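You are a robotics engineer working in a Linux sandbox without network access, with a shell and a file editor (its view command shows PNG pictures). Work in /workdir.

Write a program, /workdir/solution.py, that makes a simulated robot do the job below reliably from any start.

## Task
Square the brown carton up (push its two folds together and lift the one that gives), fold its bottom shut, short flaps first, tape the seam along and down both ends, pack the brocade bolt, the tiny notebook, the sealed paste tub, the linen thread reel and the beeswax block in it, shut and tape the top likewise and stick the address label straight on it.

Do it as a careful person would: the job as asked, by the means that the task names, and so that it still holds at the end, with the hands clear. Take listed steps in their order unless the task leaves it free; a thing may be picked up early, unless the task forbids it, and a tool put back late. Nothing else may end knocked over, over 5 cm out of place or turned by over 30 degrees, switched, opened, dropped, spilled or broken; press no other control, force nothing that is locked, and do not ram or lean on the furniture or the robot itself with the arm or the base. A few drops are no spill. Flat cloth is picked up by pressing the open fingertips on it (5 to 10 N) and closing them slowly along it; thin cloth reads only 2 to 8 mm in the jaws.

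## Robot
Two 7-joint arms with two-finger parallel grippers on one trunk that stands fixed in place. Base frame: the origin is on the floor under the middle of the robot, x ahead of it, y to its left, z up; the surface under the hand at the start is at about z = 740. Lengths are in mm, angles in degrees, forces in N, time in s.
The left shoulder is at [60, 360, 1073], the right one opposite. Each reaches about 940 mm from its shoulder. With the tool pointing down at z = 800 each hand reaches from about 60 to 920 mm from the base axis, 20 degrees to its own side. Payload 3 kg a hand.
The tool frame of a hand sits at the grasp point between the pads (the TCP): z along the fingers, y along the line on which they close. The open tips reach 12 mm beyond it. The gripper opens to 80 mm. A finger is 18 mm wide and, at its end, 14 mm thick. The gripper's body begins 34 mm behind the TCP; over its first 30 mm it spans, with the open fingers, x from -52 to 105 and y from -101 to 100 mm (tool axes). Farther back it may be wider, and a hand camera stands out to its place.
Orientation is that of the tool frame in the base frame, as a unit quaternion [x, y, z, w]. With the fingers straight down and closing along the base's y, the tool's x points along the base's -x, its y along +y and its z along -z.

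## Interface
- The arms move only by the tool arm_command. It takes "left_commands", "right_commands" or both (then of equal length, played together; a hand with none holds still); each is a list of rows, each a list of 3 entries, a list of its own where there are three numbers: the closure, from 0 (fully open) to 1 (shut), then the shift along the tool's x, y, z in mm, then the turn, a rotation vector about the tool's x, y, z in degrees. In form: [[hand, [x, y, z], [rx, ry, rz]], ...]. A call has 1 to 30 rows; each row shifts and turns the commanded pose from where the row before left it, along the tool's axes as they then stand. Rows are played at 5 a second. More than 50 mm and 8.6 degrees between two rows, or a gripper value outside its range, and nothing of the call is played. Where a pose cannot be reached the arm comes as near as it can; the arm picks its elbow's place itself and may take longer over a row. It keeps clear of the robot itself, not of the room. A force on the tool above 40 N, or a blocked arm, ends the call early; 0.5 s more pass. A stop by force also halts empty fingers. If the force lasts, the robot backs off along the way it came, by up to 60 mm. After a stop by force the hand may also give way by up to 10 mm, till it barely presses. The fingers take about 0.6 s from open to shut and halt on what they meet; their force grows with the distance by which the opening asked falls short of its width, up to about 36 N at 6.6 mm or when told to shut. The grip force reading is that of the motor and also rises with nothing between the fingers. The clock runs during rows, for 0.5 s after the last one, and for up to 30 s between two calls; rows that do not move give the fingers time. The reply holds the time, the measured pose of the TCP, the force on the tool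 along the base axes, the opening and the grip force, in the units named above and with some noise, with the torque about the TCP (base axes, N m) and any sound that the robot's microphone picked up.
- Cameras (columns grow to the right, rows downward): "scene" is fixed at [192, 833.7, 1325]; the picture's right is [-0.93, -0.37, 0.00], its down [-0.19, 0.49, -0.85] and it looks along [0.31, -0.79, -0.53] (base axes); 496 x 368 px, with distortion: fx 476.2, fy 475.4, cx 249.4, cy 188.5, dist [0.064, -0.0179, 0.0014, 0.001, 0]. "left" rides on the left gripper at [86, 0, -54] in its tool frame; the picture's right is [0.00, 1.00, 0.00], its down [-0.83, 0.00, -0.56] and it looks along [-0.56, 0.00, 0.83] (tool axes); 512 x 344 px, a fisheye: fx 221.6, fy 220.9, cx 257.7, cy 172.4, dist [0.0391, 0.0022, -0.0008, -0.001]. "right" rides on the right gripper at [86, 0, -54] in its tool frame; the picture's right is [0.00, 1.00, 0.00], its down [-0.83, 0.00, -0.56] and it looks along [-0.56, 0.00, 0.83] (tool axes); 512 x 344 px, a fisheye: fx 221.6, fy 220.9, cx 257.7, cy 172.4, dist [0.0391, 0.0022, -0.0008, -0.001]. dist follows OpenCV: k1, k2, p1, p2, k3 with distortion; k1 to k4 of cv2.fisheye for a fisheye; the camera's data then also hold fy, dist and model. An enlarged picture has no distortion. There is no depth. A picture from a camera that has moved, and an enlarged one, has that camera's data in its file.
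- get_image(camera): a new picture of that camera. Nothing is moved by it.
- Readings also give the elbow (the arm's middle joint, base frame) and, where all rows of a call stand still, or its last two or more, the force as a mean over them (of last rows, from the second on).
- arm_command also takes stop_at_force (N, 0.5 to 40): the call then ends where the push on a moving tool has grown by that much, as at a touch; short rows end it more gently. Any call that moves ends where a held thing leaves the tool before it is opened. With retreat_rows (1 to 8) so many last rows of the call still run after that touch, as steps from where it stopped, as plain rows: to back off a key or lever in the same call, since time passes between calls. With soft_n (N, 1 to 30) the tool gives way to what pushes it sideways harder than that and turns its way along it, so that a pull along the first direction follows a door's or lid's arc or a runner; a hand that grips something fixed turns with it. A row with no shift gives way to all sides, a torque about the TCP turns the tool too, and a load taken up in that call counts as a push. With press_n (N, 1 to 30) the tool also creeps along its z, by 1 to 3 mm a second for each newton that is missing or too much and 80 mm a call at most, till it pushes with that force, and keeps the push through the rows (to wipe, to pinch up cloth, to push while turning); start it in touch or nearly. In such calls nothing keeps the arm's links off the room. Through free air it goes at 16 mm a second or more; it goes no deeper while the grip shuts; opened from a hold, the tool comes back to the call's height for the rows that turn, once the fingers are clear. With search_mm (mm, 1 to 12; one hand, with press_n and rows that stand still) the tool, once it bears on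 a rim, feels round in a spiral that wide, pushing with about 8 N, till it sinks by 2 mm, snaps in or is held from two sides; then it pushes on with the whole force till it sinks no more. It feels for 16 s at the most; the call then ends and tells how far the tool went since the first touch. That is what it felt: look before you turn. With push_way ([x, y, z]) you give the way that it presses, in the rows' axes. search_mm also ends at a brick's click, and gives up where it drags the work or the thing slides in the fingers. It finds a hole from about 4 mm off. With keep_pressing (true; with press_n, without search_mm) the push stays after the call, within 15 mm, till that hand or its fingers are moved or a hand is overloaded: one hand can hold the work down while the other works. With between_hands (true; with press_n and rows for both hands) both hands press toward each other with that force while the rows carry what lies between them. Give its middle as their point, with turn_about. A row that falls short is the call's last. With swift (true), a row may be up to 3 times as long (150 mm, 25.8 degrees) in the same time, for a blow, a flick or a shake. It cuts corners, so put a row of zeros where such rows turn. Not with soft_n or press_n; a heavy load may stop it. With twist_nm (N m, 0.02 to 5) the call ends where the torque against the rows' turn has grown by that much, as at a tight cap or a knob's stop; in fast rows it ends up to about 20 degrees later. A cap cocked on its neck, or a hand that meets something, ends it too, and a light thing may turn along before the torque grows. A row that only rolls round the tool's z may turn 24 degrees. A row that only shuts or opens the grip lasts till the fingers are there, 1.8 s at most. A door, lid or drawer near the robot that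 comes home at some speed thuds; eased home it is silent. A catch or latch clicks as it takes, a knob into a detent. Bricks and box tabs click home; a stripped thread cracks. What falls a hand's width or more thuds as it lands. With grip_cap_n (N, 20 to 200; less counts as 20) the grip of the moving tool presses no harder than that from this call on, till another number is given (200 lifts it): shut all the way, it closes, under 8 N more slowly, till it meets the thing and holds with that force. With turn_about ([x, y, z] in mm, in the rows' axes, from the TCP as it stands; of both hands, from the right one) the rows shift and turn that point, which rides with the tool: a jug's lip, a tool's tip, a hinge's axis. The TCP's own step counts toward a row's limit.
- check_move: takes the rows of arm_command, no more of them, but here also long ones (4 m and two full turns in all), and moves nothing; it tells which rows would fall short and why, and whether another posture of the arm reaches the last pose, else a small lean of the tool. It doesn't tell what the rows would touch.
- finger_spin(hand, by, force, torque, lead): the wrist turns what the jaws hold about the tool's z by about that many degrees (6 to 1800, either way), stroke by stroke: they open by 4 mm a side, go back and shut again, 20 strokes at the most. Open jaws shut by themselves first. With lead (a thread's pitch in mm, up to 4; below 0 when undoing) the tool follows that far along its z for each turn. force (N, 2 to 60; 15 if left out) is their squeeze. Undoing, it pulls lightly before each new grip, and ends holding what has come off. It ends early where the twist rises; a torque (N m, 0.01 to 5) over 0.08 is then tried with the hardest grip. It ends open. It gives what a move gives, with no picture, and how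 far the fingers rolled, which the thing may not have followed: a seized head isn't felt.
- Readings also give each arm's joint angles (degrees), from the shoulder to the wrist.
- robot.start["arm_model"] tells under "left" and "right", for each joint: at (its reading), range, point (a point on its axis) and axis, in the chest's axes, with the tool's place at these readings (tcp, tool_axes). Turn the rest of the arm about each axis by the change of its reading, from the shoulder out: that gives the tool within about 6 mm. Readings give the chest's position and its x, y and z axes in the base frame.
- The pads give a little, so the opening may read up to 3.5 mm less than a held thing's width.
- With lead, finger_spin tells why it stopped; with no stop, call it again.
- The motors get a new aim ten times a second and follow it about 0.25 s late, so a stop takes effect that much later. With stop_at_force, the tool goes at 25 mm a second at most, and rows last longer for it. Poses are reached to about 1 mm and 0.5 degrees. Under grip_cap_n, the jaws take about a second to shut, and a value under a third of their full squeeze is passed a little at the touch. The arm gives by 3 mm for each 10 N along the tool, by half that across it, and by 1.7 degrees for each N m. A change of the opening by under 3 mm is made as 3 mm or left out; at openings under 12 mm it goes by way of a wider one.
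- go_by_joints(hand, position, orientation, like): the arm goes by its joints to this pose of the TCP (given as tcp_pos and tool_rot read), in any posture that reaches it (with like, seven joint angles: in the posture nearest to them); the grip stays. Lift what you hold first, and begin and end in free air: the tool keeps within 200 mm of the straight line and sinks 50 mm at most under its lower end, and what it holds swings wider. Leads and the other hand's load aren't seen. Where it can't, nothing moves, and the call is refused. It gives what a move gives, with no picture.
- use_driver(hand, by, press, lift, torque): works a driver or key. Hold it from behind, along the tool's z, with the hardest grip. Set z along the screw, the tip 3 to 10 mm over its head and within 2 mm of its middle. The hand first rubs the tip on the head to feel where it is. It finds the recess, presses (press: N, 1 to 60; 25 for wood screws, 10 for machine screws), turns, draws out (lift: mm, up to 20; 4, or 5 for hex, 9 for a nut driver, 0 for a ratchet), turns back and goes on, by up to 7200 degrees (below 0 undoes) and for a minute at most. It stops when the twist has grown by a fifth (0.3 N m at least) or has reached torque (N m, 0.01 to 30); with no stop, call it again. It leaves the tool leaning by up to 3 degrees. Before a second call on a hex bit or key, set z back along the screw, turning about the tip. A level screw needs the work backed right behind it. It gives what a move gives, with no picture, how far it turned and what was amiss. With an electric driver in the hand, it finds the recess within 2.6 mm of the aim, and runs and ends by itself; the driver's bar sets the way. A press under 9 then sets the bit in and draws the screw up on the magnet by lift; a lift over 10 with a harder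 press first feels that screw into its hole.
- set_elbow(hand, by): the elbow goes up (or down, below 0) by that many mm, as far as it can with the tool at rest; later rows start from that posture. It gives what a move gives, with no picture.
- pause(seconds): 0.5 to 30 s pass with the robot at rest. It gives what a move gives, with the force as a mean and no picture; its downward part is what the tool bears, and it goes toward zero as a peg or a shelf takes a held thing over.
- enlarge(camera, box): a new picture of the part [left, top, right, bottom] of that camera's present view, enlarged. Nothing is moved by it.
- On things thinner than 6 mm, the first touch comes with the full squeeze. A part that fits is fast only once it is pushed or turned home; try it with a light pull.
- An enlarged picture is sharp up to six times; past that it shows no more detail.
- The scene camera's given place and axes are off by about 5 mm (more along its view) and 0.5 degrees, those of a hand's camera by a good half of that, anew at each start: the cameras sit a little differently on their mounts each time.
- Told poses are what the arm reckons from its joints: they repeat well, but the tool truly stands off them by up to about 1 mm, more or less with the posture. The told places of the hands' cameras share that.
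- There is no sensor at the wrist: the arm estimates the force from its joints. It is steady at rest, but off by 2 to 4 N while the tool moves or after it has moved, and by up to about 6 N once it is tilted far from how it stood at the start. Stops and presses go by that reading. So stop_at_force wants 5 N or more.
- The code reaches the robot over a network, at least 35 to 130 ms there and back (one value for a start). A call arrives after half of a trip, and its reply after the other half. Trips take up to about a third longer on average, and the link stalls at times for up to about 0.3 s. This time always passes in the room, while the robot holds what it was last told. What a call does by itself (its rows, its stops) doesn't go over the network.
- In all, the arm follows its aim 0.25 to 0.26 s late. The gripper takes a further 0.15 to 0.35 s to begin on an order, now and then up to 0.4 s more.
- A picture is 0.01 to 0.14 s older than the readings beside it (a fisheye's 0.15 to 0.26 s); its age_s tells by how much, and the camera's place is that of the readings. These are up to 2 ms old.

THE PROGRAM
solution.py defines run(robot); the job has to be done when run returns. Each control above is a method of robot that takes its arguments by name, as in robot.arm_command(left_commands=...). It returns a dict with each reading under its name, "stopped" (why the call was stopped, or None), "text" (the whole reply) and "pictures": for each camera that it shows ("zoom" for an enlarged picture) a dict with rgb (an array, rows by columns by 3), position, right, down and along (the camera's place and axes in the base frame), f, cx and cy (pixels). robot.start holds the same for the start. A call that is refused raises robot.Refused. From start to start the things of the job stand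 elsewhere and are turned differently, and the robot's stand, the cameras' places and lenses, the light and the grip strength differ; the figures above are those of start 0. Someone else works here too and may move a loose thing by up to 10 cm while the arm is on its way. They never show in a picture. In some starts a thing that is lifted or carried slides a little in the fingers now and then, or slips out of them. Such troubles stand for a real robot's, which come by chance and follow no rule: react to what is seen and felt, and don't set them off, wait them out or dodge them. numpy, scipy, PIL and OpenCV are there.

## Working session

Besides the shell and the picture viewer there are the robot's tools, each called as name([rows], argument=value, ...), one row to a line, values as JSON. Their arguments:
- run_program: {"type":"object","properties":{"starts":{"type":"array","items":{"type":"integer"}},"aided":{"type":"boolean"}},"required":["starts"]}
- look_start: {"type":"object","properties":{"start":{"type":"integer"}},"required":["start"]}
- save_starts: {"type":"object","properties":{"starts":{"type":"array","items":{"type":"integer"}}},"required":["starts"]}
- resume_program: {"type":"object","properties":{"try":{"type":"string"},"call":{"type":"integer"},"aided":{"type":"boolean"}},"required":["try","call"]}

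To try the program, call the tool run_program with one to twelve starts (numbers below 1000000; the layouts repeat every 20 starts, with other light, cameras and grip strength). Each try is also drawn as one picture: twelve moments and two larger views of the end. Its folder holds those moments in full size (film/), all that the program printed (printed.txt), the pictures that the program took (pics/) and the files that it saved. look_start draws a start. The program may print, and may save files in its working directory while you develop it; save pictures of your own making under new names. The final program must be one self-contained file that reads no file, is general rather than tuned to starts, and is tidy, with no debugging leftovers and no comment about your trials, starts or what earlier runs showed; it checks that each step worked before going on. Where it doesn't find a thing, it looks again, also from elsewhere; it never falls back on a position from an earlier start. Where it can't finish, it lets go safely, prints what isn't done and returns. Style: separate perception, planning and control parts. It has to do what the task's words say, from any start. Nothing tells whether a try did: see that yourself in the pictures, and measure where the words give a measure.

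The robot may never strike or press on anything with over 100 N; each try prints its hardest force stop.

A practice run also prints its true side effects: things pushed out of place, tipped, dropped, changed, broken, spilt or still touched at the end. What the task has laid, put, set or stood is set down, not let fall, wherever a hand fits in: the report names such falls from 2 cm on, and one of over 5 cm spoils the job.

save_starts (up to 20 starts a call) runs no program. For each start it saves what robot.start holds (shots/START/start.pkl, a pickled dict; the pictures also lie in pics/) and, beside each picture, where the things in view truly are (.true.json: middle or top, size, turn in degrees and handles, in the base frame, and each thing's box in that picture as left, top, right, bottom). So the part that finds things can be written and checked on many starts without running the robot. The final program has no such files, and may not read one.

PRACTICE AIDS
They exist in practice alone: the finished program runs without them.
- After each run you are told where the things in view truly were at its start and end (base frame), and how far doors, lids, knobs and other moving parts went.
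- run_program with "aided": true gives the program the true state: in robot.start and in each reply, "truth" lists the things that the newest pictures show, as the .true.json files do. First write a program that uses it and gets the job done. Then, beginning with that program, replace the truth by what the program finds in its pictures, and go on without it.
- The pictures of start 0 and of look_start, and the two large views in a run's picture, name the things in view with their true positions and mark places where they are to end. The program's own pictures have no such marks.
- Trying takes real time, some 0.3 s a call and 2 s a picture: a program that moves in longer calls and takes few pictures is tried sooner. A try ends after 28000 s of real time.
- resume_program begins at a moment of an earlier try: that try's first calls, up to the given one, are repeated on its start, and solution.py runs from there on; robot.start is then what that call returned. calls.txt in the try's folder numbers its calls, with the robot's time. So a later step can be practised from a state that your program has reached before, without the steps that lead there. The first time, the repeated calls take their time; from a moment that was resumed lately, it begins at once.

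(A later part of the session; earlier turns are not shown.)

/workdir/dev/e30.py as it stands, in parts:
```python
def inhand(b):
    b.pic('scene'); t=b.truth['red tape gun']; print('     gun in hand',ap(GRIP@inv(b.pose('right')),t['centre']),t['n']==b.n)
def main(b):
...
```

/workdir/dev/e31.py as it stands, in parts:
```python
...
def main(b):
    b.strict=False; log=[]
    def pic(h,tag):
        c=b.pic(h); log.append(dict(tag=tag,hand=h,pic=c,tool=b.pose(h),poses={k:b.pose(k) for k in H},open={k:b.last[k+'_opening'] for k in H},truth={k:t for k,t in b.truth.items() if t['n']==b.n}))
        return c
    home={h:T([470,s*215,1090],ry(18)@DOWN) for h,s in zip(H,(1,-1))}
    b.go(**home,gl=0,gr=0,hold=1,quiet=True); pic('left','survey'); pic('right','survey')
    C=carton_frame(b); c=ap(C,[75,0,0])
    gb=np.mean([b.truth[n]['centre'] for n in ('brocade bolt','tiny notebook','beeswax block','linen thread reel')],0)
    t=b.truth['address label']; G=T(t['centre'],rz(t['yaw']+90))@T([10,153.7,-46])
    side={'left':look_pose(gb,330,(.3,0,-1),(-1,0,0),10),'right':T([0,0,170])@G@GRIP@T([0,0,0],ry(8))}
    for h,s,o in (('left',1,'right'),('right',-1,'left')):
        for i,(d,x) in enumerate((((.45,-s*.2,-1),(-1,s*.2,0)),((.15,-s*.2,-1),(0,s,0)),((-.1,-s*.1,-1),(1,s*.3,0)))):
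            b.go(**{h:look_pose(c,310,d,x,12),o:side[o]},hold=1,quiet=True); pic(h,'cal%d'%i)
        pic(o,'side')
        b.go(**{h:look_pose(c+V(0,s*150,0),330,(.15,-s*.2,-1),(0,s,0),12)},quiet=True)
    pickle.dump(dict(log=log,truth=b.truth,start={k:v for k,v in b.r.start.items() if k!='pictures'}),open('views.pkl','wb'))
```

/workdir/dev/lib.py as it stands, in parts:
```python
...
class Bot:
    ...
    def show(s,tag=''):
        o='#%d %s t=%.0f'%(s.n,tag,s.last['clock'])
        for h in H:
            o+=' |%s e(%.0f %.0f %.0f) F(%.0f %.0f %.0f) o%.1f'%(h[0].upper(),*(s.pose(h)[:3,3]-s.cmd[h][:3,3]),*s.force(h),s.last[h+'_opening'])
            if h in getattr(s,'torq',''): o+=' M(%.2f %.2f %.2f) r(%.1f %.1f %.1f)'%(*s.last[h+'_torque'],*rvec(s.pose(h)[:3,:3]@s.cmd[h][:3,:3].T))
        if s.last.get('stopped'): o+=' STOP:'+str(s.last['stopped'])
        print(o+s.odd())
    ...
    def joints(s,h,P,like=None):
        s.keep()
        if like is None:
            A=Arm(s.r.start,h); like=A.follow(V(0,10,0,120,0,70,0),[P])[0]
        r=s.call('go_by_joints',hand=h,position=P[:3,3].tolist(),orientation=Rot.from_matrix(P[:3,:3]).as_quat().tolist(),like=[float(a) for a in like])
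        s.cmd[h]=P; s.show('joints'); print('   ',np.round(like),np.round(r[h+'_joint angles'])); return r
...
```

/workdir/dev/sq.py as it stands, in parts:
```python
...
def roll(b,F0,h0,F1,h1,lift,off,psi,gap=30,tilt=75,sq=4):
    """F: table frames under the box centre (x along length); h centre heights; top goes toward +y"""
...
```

View /tmp/m.png

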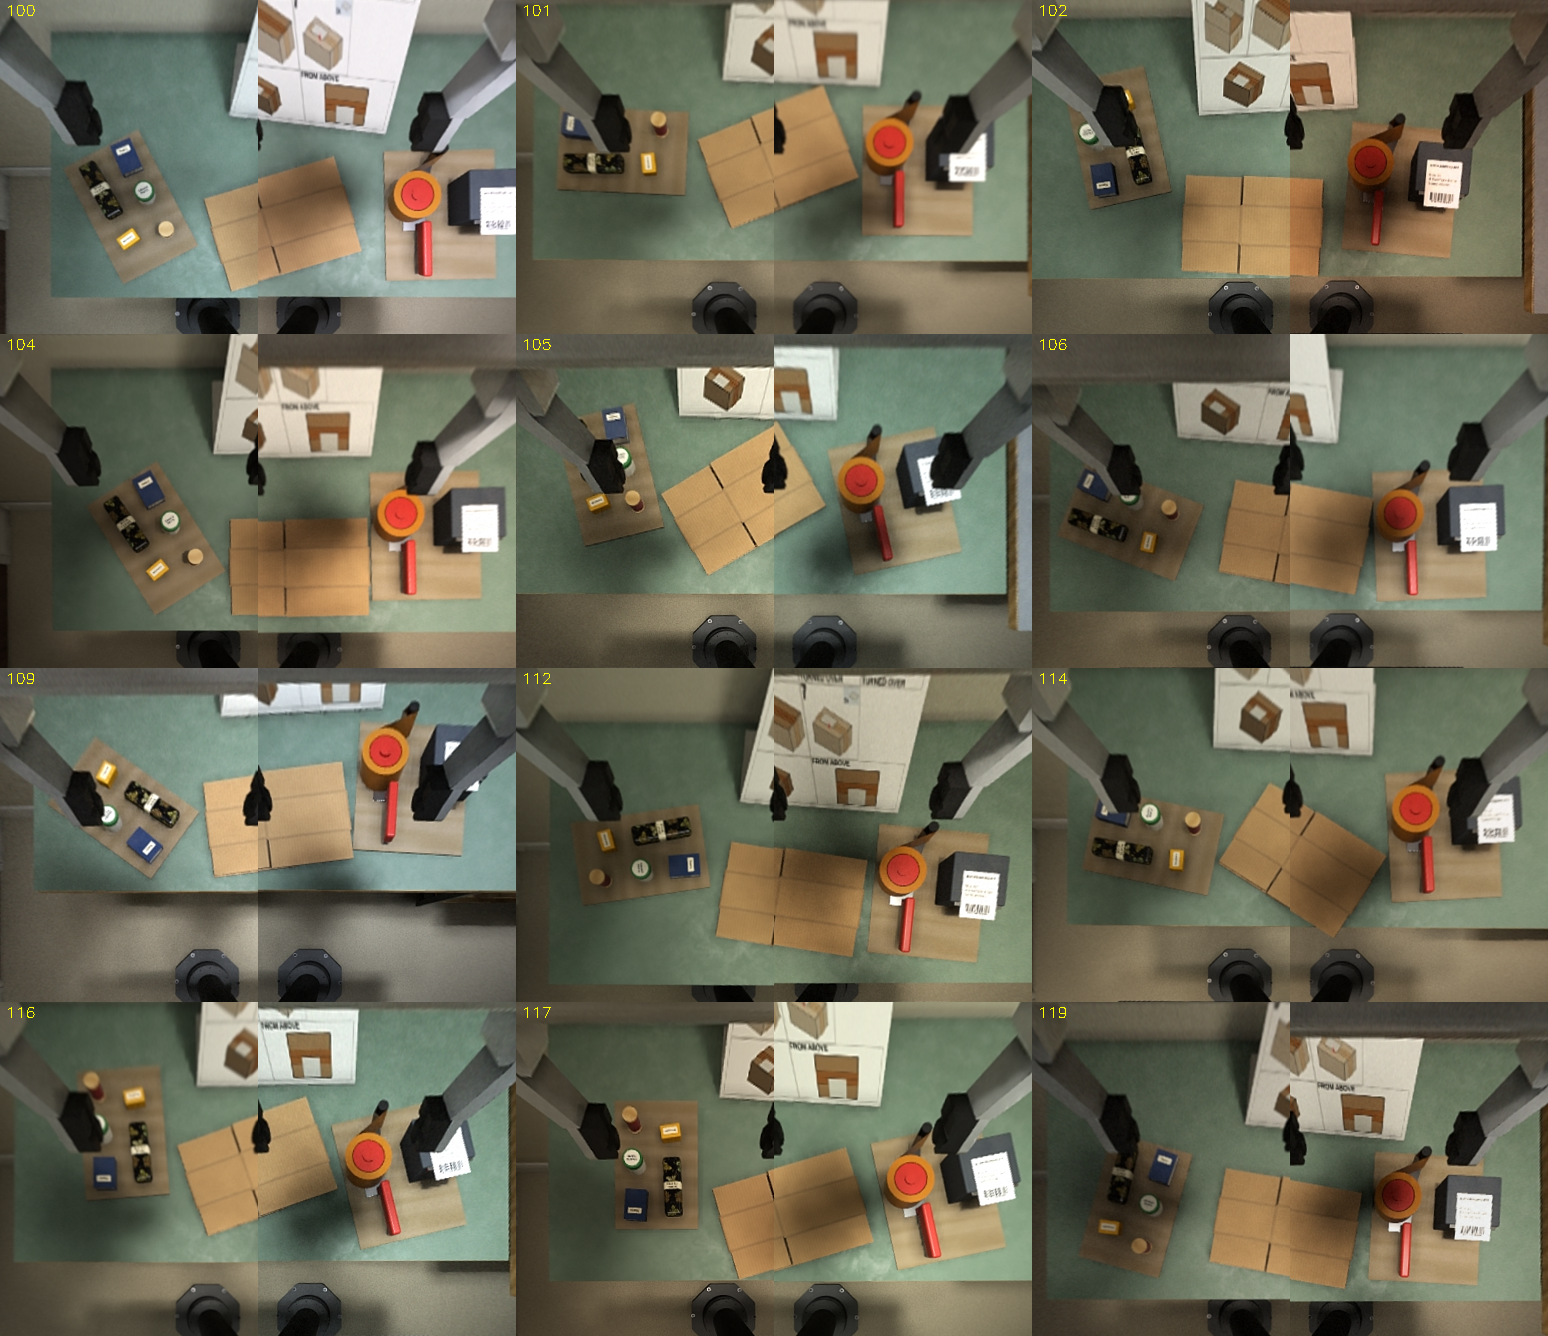

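```bash
mkdir -p /workdir/src; cd /workdir
cat > src/a_geometry.py <<'E'
"""Square up a flat carton, tape its bottom, pack five goods, tape its top and label it.

The file has four parts:
  geometry    vectors, rotations and poses (4 x 4 matrices; mm and degrees)
  perception  shape models of the things, fitted to the edges in the hand cameras' pictures
  planning    where the carton is to stand, and the hand poses of each step
  control     arm motions, and the steps of the job with their checks
"""
import math
from dataclasses import dataclass, replace
from functools import lru_cache

import cv2
import numpy as np
from scipy.spatial.transform import Rotation

# =============================================================================
# Geometry
# =============================================================================


def vec(*values):
    return np.array(values, float)


def norm(v):
    return float(np.linalg.norm(v))


def unit(v):
    v = np.asarray(v, float)
    return v / (np.linalg.norm(v, axis=-1, keepdims=True) + 1e-12)


def sind(angle):
    return math.sin(math.radians(angle))


def cosd(angle):
    return math.cos(math.radians(angle))


def wrap(angle, middle=0.0, period=360.0):
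    """The equivalent angle that is nearest to `middle`."""
    return (angle - middle + period / 2) % period - period / 2 + middle


def rx(angle):
    c, s = cosd(angle), sind(angle)
    return np.array([[1, 0, 0], [0, c, -s], [0, s, c]])


def ry(angle):
    c, s = cosd(angle), sind(angle)
    return np.array([[c, 0, s], [0, 1, 0], [-s, 0, c]])


def rz(angle):
    c, s = cosd(angle), sind(angle)
    return np.array([[c, -s, 0], [s, c, 0], [0, 0, 1]])


def from_rotvec(degrees):
    return Rotation.from_rotvec(np.radians(degrees)).as_matrix()


def to_rotvec(rotation):
    return np.degrees(Rotation.from_matrix(rotation).as_rotvec())


def axes(z, x=None, y=None):
    """The rotation with this z axis, and with its x (or y) axis as near as can be to the given one."""
    z = unit(z)
    if x is None:
        x = np.cross(y, z)
    x = unit(np.asarray(x, float) - z * np.dot(x, z))
    return np.column_stack([x, np.cross(z, x), z])


def pose(position=(0, 0, 0), rotation=None):
    matrix = np.eye(4)
    matrix[:3, 3] = position
    if rotation is not None:
        matrix[:3, :3] = rotation
    return matrix


def turned(rotation):
    return pose(rotation=rotation)


def inverse(matrix):
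    back = matrix[:3, :3].T
    return pose(-back @ matrix[:3, 3], back)


def apply(matrix, points):
    return np.asarray(points, float) @ matrix[:3, :3].T + matrix[:3, 3]


def raised(matrix, height):
    return pose((0, 0, height)) @ matrix


def yaw_of(matrix):
    return math.degrees(math.atan2(matrix[1, 0], matrix[0, 0]))


def put(frame, position, rotation, point=(0, 0, 0)):
    """The pose that has its own `point` at `position` and this rotation, both given in `frame`."""
    return frame @ pose(np.asarray(position, float) - rotation @ np.asarray(point, float), rotation)


def blend(first, second, share):
    turn = to_rotvec(first[:3, :3].T @ second[:3, :3])
    return pose(first[:3, 3] + (second[:3, 3] - first[:3, 3]) * share,
                first[:3, :3] @ from_rotvec(turn * share))


def gap(first, second):
    """Distance and angle between two poses."""
    return norm(second[:3, 3] - first[:3, 3]), norm(to_rotvec(first[:3, :3].T @ second[:3, :3]))


class Trouble(Exception):
    """A step did not go as it should."""


E
cat > src/b_fitting.py <<'E'
# =============================================================================
# Perception: pictures, solid shapes, and fitting the one to the other
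# =============================================================================

TABLE_Z = 740.0
TABLE_GREEN = vec(0.86, 1.11, 1.03)     # the table top's colour at unit brightness


class View:
    """A picture together with the camera that took it."""

    def __init__(self, picture, trim=None, gains=None):
        given = np.column_stack([picture["right"], picture["down"], picture["along"]])
        self.told = pose(picture["position"], Rotation.from_matrix(given).as_matrix())
        self.pose = self.told if trim is None else self.told @ trim
        self.focal = vec(picture["f"], picture.get("fy", picture["f"]))
        self.centre = vec(picture["cx"], picture["cy"])
        self.fisheye = picture["dist"] if picture.get("model") == "fisheye" else None
        self.rgb = np.asarray(picture["rgb"], np.float32)
        if gains is not None:
            self.rgb = self.rgb * np.float32(gains)
        self.smooth = cv2.GaussianBlur(self.rgb, (0, 0), 0.6)

    def project(self, points, camera=None):
        local = apply(inverse(self.pose if camera is None else camera), points)
        if self.fisheye is None:
            return local[..., :2] / np.maximum(local[..., 2:], 1.0) * self.focal + self.centre
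        radius = np.hypot(local[..., 0], local[..., 1]) + 1e-9
        angle = np.arctan2(radius, local[..., 2])
        k, square = self.fisheye, angle * angle
        bent = angle * (1 + square * (k[0] + square * (k[1] + square * (k[2] + square * k[3]))))
        return local[..., :2] * (bent / radius)[..., None] * self.focal + self.centre

    def shows(self, pixels):
        """Whether these pixels lie in the picture and clear of the camera's own hand."""
        rows, columns = self.rgb.shape[:2]
        u, v = pixels[..., 0], pixels[..., 1]
        inside = (u > 3) & (u < columns - 4) & (v > 3) & (v < rows - 4)
        if self.fisheye is None:
            return inside
        a, b = np.moveaxis((pixels - self.centre) / self.focal, -1, 0)
        return inside & (b < 0.26) & (np.hypot(a, b) < 1.1)

    def colours(self, pixels):
        """Colours at an array of pixels with two leading dimensions."""
        return cv2.remap(self.smooth, np.float32(pixels), None, cv2.INTER_LINEAR,
                         borderMode=cv2.BORDER_REPLICATE)


def brownness(rgb):
    """Below 0 on the table, about 0.15 on the boards and 0.28 on the carton, in light and in shade."""
    return (rgb[..., 0] - rgb[..., 2]) / (rgb.sum(-1) + 12)


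def greenness(rgb):
    return (rgb[..., 1] - rgb[..., 0]) / (rgb.sum(-1) + 12)


def step_strength(before, after):
    """How strongly two colours differ, whatever the light; hue counts more than brightness."""
    change = (after - before) / ((after + before).mean(-1, keepdims=True) / 2 + 25)
    bright = change.mean(-1, keepdims=True)
    return np.sqrt(bright[..., 0] ** 2 + 3 * ((change - bright) ** 2).sum(-1))


class Prism:
    """A convex solid: a counter-clockwise outline, drawn out along z."""

    def __init__(self, outline, bottom, top, spacing=8.0):
        outline = np.asarray(outline, float)
        side = np.roll(outline, -1, 0) - outline
        outward = unit(np.column_stack([side[:, 1], -side[:, 0]]))
        count = len(outline)
        self.normals = np.vstack([np.column_stack([outward, np.zeros(count)]), [[0, 0, -1], [0, 0, 1]]])
        self.offsets = np.concatenate([(outward * outline).sum(1), [-bottom, top]])
        points, tangents, faces = [], [], []
        for i in range(count):
            here, there = outline[i], outline[(i + 1) % count]
            for start, end, pair in ((vec(*here, bottom), vec(*there, bottom), (i, count)),
                                     (vec(*here, top), vec(*there, top), (i, count + 1)),
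                                     (vec(*here, bottom), vec(*here, top), (i, (i - 1) % count))):
                length = norm(end - start)
                steps = round(length / spacing) if length < 4 else max(1, round(length / spacing))
                for k in range(steps):
                    points.append(start + (end - start) * (k + 0.5) / steps)
                    tangents.append((end - start) / length)
                    faces.append(pair)
        self.points, self.tangents, self.faces = np.array(points), np.array(tangents), np.array(faces)
        self.sharp = (self.normals[self.faces[:, 0]] * self.normals[self.faces[:, 1]]).sum(1) < 0.6

    def edges_seen(self, eye):
        """Which edge points lie on the outline or on a sharp edge that faces the eye."""
        front = (self.normals @ eye > self.offsets)[self.faces]
        return (front[:, 0] != front[:, 1]) | (front[:, 0] & self.sharp)

    def cast(self, eye, rays):
        """Distance to the solid along each ray (inf for a miss) and the normal met there."""
        slope = rays @ self.normals.T
        reach = (self.offsets - self.normals @ eye) / np.where(np.abs(slope) < 1e-9, 1e-9, slope)
        enter = np.where(slope < -1e-9, reach, -np.inf)
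        leave = np.where(slope < -1e-9, np.inf, reach).min(1)
        first = enter.max(1)
        return np.where((first < leave) & (first > 0), first, np.inf), self.normals[enter.argmax(1)]


@lru_cache(maxsize=None)
def block(x0, x1, y0, y1, z0, z1, spacing=8.0):
    return Prism([(x0, y0), (x1, y0), (x1, y1), (x0, y1)], z0, z1, spacing)


@lru_cache(maxsize=None)
def drum(radius, z0, z1, spacing=8.0):
    angles = np.linspace(0, 2 * np.pi, 32, endpoint=False)
    return Prism(np.column_stack([np.cos(angles), np.sin(angles)]) * radius * 1.003, z0, z1, spacing)


def cast(parts, eye, targets):
    """Distance and surface normal where the rays from the eye to the targets first meet a part."""
    rays = unit(targets - eye)
    nearest, normal = np.full(len(rays), np.inf), np.zeros_like(rays)
    for shape, frame in parts:
        distance, local = shape.cast(apply(inverse(frame), eye), rays @ frame[:3, :3])
        nearer = distance < nearest
        nearest[nearer], normal[nearer] = distance[nearer], local[nearer] @ frame[:3, :3].T
    return nearest, normal


class Edges:
    """The points on a model's edges that a view should show. A model is a list of (shape, frame)."""

    def __init__(self, view, parts, hiding=()):
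        self.view = view
        eye = view.pose[:3, 3]
        seen = [shape.edges_seen(apply(inverse(frame), eye)) for shape, frame in parts]
        self.part = np.concatenate([np.full(mask.sum(), i) for i, mask in enumerate(seen)])
        self.local = np.vstack([shape.points[mask] for (shape, _), mask in zip(parts, seen)])
        tangent = np.vstack([shape.tangents[mask] @ frame[:3, :3].T
                             for (shape, frame), mask in zip(parts, seen)])
        points = self.points(parts)
        distance = np.linalg.norm(points - eye, axis=1)
        across = np.cross(tangent, unit(points - eye))
        steep = np.linalg.norm(across, axis=1) > 0.25
        across = unit(across) * (distance / view.focal[0])[:, None]
        probes = np.vstack([points + across * pixels for pixels in (-3, -0.3, 0.3, 3)])
        depth, normal = cast(parts, eye, probes)
        depth, normal = depth.reshape(4, -1), normal.reshape(4, -1, 3)
        hit = np.isfinite(depth)
        depth = np.minimum(depth, 1e4)

        def differ(i, j, step):
            return ((normal[i] * normal[j]).sum(1) < 0.9) | (np.abs(depth[i] - depth[j]) > step)

        outer = (hit[0] == hit[1]) & (hit[2] == hit[3]) & (hit[1] != hit[2])
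        inner = hit.all(0) & differ(1, 2, 8) & differ(0, 3, 40)
        unhidden = np.minimum(depth[1], depth[2]) > distance - 3
        if hiding:
            unhidden &= cast(hiding, eye, points)[0] > distance - 3
        pixels = view.project(points)
        keep = (outer | inner) & steep & unhidden & view.shows(pixels)
        across = np.where(hit[2][:, None], -across, across)
        along = unit(view.project(points + tangent) - pixels)
        sideways = np.column_stack([-along[:, 1], along[:, 0]])
        sideways *= np.sign(((view.project(points + across) - pixels) * sideways).sum(1))[:, None]
        self.part, self.local, self.outer = self.part[keep], self.local[keep], outer[keep]
        self.outward = sideways[keep]

    def points(self, parts):
        frames = np.array([frame for _, frame in parts])[self.part]
        return np.einsum("nij,nj->ni", frames[:, :3, :3], self.local) + frames[:, :3, 3]

    def search(self, pixels, reach, brown=False):
        """Offset (px, outward) and strength of the picture's nearest clear edge at each point."""
        if not len(pixels):
            return np.zeros(0), np.zeros(0)
        steps = np.arange(-reach - 1.5, reach + 1.6, 0.5)
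        line = pixels[:, None] + self.outward[:, None] * steps[:, None]
        along = self.outward[:, None, ::-1] * vec(-1, 1)
        colour = sum(self.view.colours(line + along * k) for k in (-1.5, 0, 1.5)) / 3
        strength = step_strength(colour[:, :-4], colour[:, 4:])
        if brown:
            fall = brownness(colour[:, :-4]) - brownness(colour[:, 4:])
            strength = np.where(self.outer[:, None], strength * np.clip(0.3 + fall / 0.06, 0, 1), strength)
        low, mid, high = strength[:, :-2], strength[:, 1:-1], strength[:, 2:]
        offset = steps[3:-3]
        merit = np.where((mid >= low) & (mid > high), np.minimum(mid, 0.6) ** 0.7, 0)
        merit = merit * np.exp(-0.7 * (offset / reach) ** 2)
        best = np.arange(len(pixels)), merit.argmax(1)
        bend = np.minimum(low[best] - 2 * mid[best] + high[best], -1e-6)
        fine = np.clip(0.25 * (low[best] - high[best]) / bend, -0.25, 0.25)
        return offset[best[1]] + fine, np.where(merit[best] > 0, mid[best], 0)


@dataclass
class Fit:
    values: np.ndarray
    support: float      # share of the model's outline that the pictures bear out
    count: int          # number of outline points in view


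def fit(views, model, start, spread, reaches=(7, 5, 3, 2, 2), hiding=(), brown=False, cameras=None):
    """Move the model's values from `start` until its edges lie on those of the pictures.

    `model(values)` gives the parts, `spread` says how far each value is expected to be off, and
    `cameras(values)`, if given, yields a camera pose for each view, so that those are fitted too.
    """
    start, spread = np.asarray(start, float), np.asarray(spread, float)
    values, free = start.copy(), np.flatnonzero(spread > 0)
    support, count = 0.0, 0

    def pixels_of(edges, trial):
        parts = model(trial)
        poses = cameras(trial) if cameras else [None] * len(edges)
        return [e.view.project(e.points(parts), camera) for e, camera in zip(edges, poses)]

    for reach in reaches:
        parts = model(values)
        edges = [Edges(view, parts, hiding) for view in views]
        pixels = pixels_of(edges, values)
        found = [e.search(p, reach, brown) for e, p in zip(edges, pixels)]
        offset, strength = (np.concatenate(column) for column in zip(*found))
        outer = np.concatenate([e.outer for e in edges])
        if outer.sum() < 8:
            return Fit(values, 0.0, int(outer.sum()))
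        outward, flat = np.vstack([e.outward for e in edges]), np.vstack(pixels)
        slopes = np.zeros((len(offset), len(free)))
        for column, i in enumerate(free):
            trial = values.copy()
            trial[i] += 0.05
            slopes[:, column] = ((np.vstack(pixels_of(edges, trial)) - flat) * outward).sum(1) / 0.05
        trust = np.clip((strength - 0.03) / 0.15, 0, 1) * np.where(outer, 1.0, 0.35)
        stiffness, step = 4.0 / spread[free] ** 2, np.zeros(len(free))
        for scale in np.geomspace(reach, max(0.5, reach / 4), 6):
            weight = trust / (1 + ((offset - slopes @ step) / scale) ** 2) ** 2
            step = np.linalg.solve(slopes.T @ (slopes * weight[:, None]) + np.diag(stiffness),
                                   slopes.T @ (weight * offset) + stiffness * (start - values)[free])
        values[free] += step
        borne_out = (np.abs(offset - slopes @ step) < 1.0) & (strength > 0.08)
        support, count = float(borne_out[outer].mean()), int(outer.sum())
    return Fit(values, support, count)


E
cat > src/c_things.py <<'E'
# =============================================================================
# Perception: the things of the job
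# =============================================================================

HALF_LENGTH, HALF_WIDTH, HALF_HEIGHT = 110.0, 75.0, 50.5    # the carton inside
BOARD, FLAP = 3.0, 75.0                                     # its card's thickness, its flaps' length
LONG_HINGE, SHORT_HINGE = 51.5, 47.5                        # the flaps' hinges, from the walls' middle


def carton_parts(frame, shear, bottom, top):
    """The carton's walls and flaps. `frame` is at its middle, x along its length, z toward its top.

    `shear` is the angle between the wall at -y and the end walls. `bottom` and `top` each hold the
    angles, inward from straight, of the flaps at -y, +x, +y and -x.
    """
    run = vec(cosd(shear), sind(shear), 0) * HALF_WIDTH
    length = vec(HALF_LENGTH, 0, 0)
    parts = []
    for i, (middle, yaw) in enumerate(((-run, 0), (length, shear), (run, 180), (-length, shear + 180))):
        half, hinge = (HALF_WIDTH, SHORT_HINGE) if i % 2 else (HALF_LENGTH, LONG_HINGE)
        wall = frame @ pose(middle, rz(yaw))
        parts.append((block(-half, half, -BOARD, 0, -HALF_HEIGHT, HALF_HEIGHT), wall))
        flap = block(BOARD - half, half - BOARD, -BOARD, 0, 0, FLAP)
        parts.append((flap, wall @ pose((0, 0, hinge), rx(-top[i]))))
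        parts.append((flap, wall @ pose((0, 0, -hinge), ry(180) @ rx(-bottom[i]))))
    return parts


def lying_carton(values):
    """The carton as a tube on its front wall, from that wall's x, y and yaw and the shear angle."""
    x, y, yaw, shear = values[:4]
    middle = pose((x, y, TABLE_Z), rz(yaw)) @ pose((HALF_WIDTH * cosd(shear), 0, BOARD + HALF_WIDTH * sind(shear)))
    return carton_parts(middle @ turned(rx(90)), shear, np.zeros(4), np.zeros(4))


E
cat > tools/vis.py <<'E'
import sys,pickle,glob,time
exec(''.join(open(f).read() for f in sorted(glob.glob('/workdir/src/[a-f]_*.py'))))
np.set_printoptions(precision=1,suppress=True,linewidth=200)
def draw(view,parts,s=2,hiding=(),crop=True,pad=25):
    e=Edges(view,parts,hiding); p=view.project(e.points(parts))
    im=np.clip(view.rgb,0,255).astype(np.uint8); o=np.zeros(2)
    if crop and len(p):
        lo=np.maximum(p.min(0)-pad,0).astype(int); hi=(p.max(0)+pad).astype(int); im=im[lo[1]:hi[1],lo[0]:hi[0]]; o=lo
    im=cv2.resize(im,None,fx=s,fy=s,interpolation=cv2.INTER_CUBIC)
    for q,out in zip(p,e.outer): cv2.circle(im,tuple(np.round(((q-o+.5)*s-.5)*16).astype(int)),12,(255,0,255) if out else (0,255,255),-1,cv2.LINE_AA,4)
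    return im
def sheet(ims,cols,f='/tmp/m.png',tags=None):
    h=max(i.shape[0] for i in ims); w=max(i.shape[1] for i in ims); rows=-(-len(ims)//cols); M=np.zeros((rows*h,min(cols,len(ims))*w,3),np.uint8)
    for k,i in enumerate(ims):
        y,x=k//cols*h,k%cols*w; M[y:y+i.shape[0],x:x+i.shape[1]]=i
        if tags: cv2.putText(M,str(tags[k]),(x+3,y+13),0,.45,(255,255,0))
    cv2.imwrite(f,M[:,:,::-1])
def surveys(): return {int(f.split('start')[1].split('/')[0]):pickle.load(open(f,'rb')) for f in sorted(glob.glob('/workdir/runs/051_*/views.pkl'))}
E
cat > /tmp/t1.py <<'E'
exec(open('/workdir/tools/vis.py').read())
for n,d in surveys().items():
    c=d['truth']['brown carton']; L=[v for v in d['log'] if v['tag']!='side']; vs=[View(v['pic']) for v in L]
    hand=[v['hand']=='right' for v in L]
    def cams(x):
        tr=[pose(x[4+6*k:7+6*k],from_rotvec(x[7+6*k:10+6*k])) for k in (0,1)]
        return [v.told@tr[k] for v,k in zip(vs,hand)]
    t=time.time()
    f=fit(vs,lying_carton,[c['centre'][0]+3,c['centre'][1]-3,c['yaw']+1,2]+[0]*12,[20,20,10,0]+[3,3,3,.4,.4,.4]*2,cameras=cams,brown=True,reaches=(8,5,3,2,2,1.5))
    print(n,f.values[:3]-[*c['centre'][:2],c['yaw']],np.round(f.values[4:]*([1,1,1,10,10,10]*2),1),'%.2f %d %.1fs'%(f.support,f.count,time.time()-t))
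    if n==100:
        for v,p in zip(vs,cams(f.values)): v.pose=p
        sheet([draw(v,lying_carton(f.values)) for v in vs[2:6]],2)
E
python3 /tmp/t1.py
```

```text
100 [ 0.8  0.5 -0.2] [ 2.3 -2.   7.3  0.3  0.2 -1.3 -0.9 -1.7  3.7  0.9 -0.6 -2.7] 0.99 1117 0.7s
101 [0.  0.6 0.2] [ 4.3 -1.3  2.  -0.9  3.7 -2.1  2.2 -0.8  5.2 -0.7  0.4 -0.4] 0.99 953 0.6s
102 [ 1.  -0.1  0. ] [ 2.2 -3.   3.3 -1.2  2.3  2.4  0.8 -3.9 -3.1  1.4  0.3  1.3] 0.97 1120 0.7s
104 [-0.  -0.7  0. ] [-0.9 -1.9  2.1  1.9  1.1  0.7 -1.9  0.3 -0.1 -3.2 -0.4  0.8] 0.94 1125 0.6s
105 [0.4 0.3 0. ] [ 1.4  0.4 -2.9 -0.   2.8 -1.2  1.7 -0.6  2.1 -1.3 -2.   1.3] 0.98 973 0.6s
106 [ 0.6 -0.5  0.5] [-0.9  0.7 -6.8 -0.6 -0.2  0.2  0.7 -4.2  0.7  3.3  1.7 -0.1] 0.96 1044 0.7s
109 [ 0.4 -0.3  0.1] [-1.2  0.  -1.3 -0.2  0.4 -1.   0.7 -2.6 -1.4 -0.3  2.4 -1.6] 0.98 942 0.7s
112 [ 0.5  0.4 -0.1] [ 2.1  0.3  4.2 -0.9  1.1 -3.   1.5 -2.5  0.8 -0.   2.   2.5] 0.99 1089 0.7s
114 [ 0.5 -1.2 -0.6] [ 2.3 -4.  -0.9  1.7  1.2 -2.1  1.  -2.6  1.5 -0.2  3.2  0.2] 0.98 1015 0.7s
116 [-0.5  0.6  0.1] [ 0.8 -1.   4.2 -0.7  0.9 -2.3  0.5 -3.5 -0.5  0.7 -0.4  0.8] 0.99 953 0.6s
117 [-0.6  0.4  0.3] [-0.2  0.1 -0.9 -0.2 -2.1  1.   1.3 -1.   4.9 -1.3  1.3  1.8] 0.99 1094 0.6s
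119 [-1.1 -0.1 -0.1] [ 2.5 -2.7  0.1 -1.4 -1.1 -0.4  2.9  1.7  0.6 -3.6 -2.1 -0.5] 0.99 1107 0.6s
```

View /tmp/m.png

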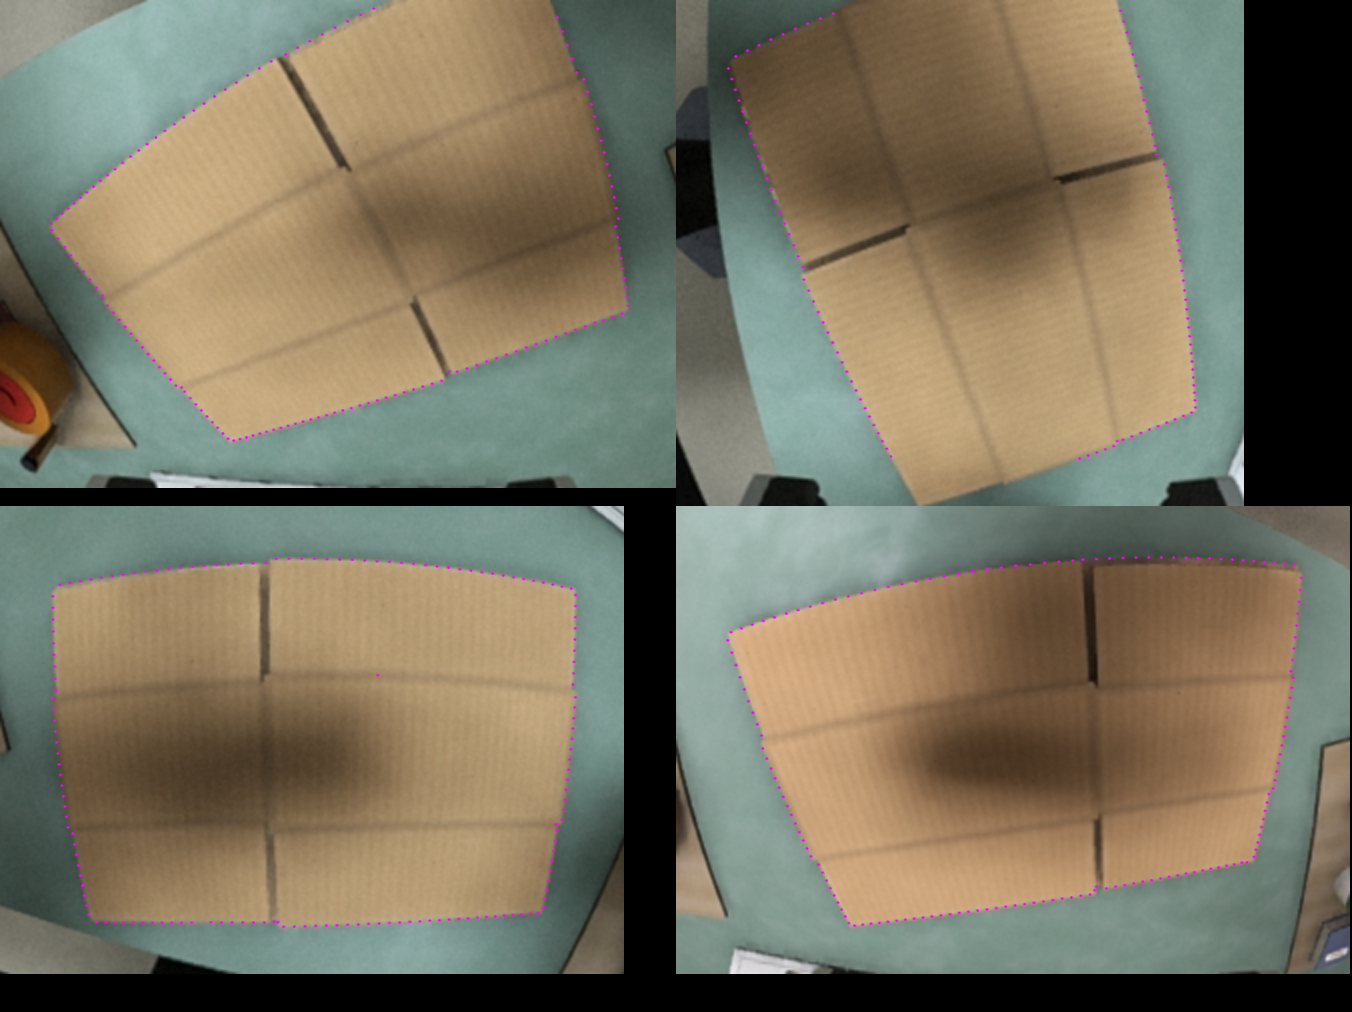

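```bash
cd /workdir; cat > /tmp/t2.py <<'E'
exec(open('/workdir/tools/vis.py').read())
np.set_printoptions(precision=2,suppress=True,linewidth=220)
def patch(v,t,hx,hy,z,off=(0,0)):
    F=pose((*t['centre'][:2],z),rz(t['yaw'])); X,Y=np.meshgrid(np.linspace(-hx,hx,15)+off[0],np.linspace(-hy,hy,15)+off[1]); p=v.project(apply(F,np.stack([X,Y,0*X],-1)))
    m=v.shows(p); return np.median(v.colours(p)[m],0) if m.sum()>20 else np.full(3,np.nan)
rows=[]
for n,d in surveys().items():
    tr=d['truth']
    for k in (0,1):
        v=View(d['log'][k]['pic']); px=v.smooth[60:230,60:450].reshape(-1,3); g=greenness(px); tb=np.median(px[g>np.percentile(g,75)-.02],0)
        gain=TABLE_GREEN/(tb/tb.mean()); f=lambda c:(greenness(c*gain),brownness(c*gain),c.mean()/tb.mean())
        r=[tb/tb.mean(),f(patch(v,tr['brown carton'],150,100,748,(75,0)))]
        if k==0:
            s=View(d['log'][9]['pic'])
            r+=[f(patch(s,tr['goods board'],100,160,746))]+[f(patch(s,tr[m],a,b,z,o)) for m,a,b,z,o in (('tiny notebook',20,30,764,(0,0)),('beeswax block',23,2,766,(0,14)),('linen thread reel',10,10,784,(0,0)),('sealed paste tub',12,12,784,(0,0)),('brocade bolt',18,70,770,(0,0)))]
        elif 'red tape gun' in tr: r+=[f(patch(v,tr['red tape gun'],50,6,790,(-90,-18))),f(patch(v,tr['red tape gun'],20,20,804,(35,9))),f(patch(v,tr['red tape gun'],3,10,799,(-10,9)))]
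        rows.append((k,np.array(r)))
for k in (0,1):
    A=np.array([r for j,r in rows if j==k and len(r)==(8,5)[k]]); print(len(A))
    for i,nm in enumerate((['table','carton','board','note','wax','reel','tub','bolt'],['table','carton','handle','core','tape'])[k]): print(nm,np.nanmin(A[:,i],0),np.nanmedian(A[:,i],0),np.nanmax(A[:,i],0))
d=surveys()
ims=[]
for n in (102,106,109,112): 
    ims.append(cv2.resize(d[n]['log'][9]['pic']['rgb'][10:250,130:400],None,fx=1.4,fy=1.4,interpolation=cv2.INTER_CUBIC))
for n in (102,106,109,112): 
    ims.append(cv2.resize(d[n]['log'][5]['pic']['rgb'][25:275,80:350],None,fx=1.4,fy=1.4,interpolation=cv2.INTER_CUBIC))
sheet(ims,4)
E
python3 /tmp/t2.py
```

```text
12
table [0.88 1.04 0.87] [0.98 1.11 0.91] [1.04 1.13 1.03]
carton [-0.06  0.06  1.02] [-0.05  0.14  1.22] [0.03 0.16 1.91]
board [-0.02  0.    0.77] [-0.01  0.08  0.81] [0.05 0.08 1.11]
note [ 0.07 -0.33  0.28] [ 0.08 -0.25  0.54] [ 0.12 -0.24  0.71]
wax [-0.11  0.26  0.66] [-0.08  0.32  1.12] [-0.01  0.4   1.62]
reel [-0.07  0.09  0.66] [-0.03  0.14  1.35] [0.01 0.2  1.94]
tub [ 0.02 -0.08  1.56] [ 0.03 -0.03  1.95] [ 0.08 -0.02  2.4 ]
bolt [-0.04 -0.01  0.24] [-0.01  0.12  0.38] [0.06 0.17 1.11]
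12
table [0.91 1.05 0.84] [0.97 1.1  0.92] [1.08 1.12 1.01]
carton [-0.06  0.09  0.77] [-0.05  0.15  0.97] [-0.    0.16  1.16]
handle [-0.36  0.16  0.41] [-0.3   0.3   1.06] [-0.16  0.39  1.34]
core [-0.47  0.38  0.35] [-0.41  0.43  0.83] [-0.36  0.51  0.93]
tape [-0.19  0.28  0.35] [-0.15  0.36  0.93] [-0.12  0.42  1.21]
```

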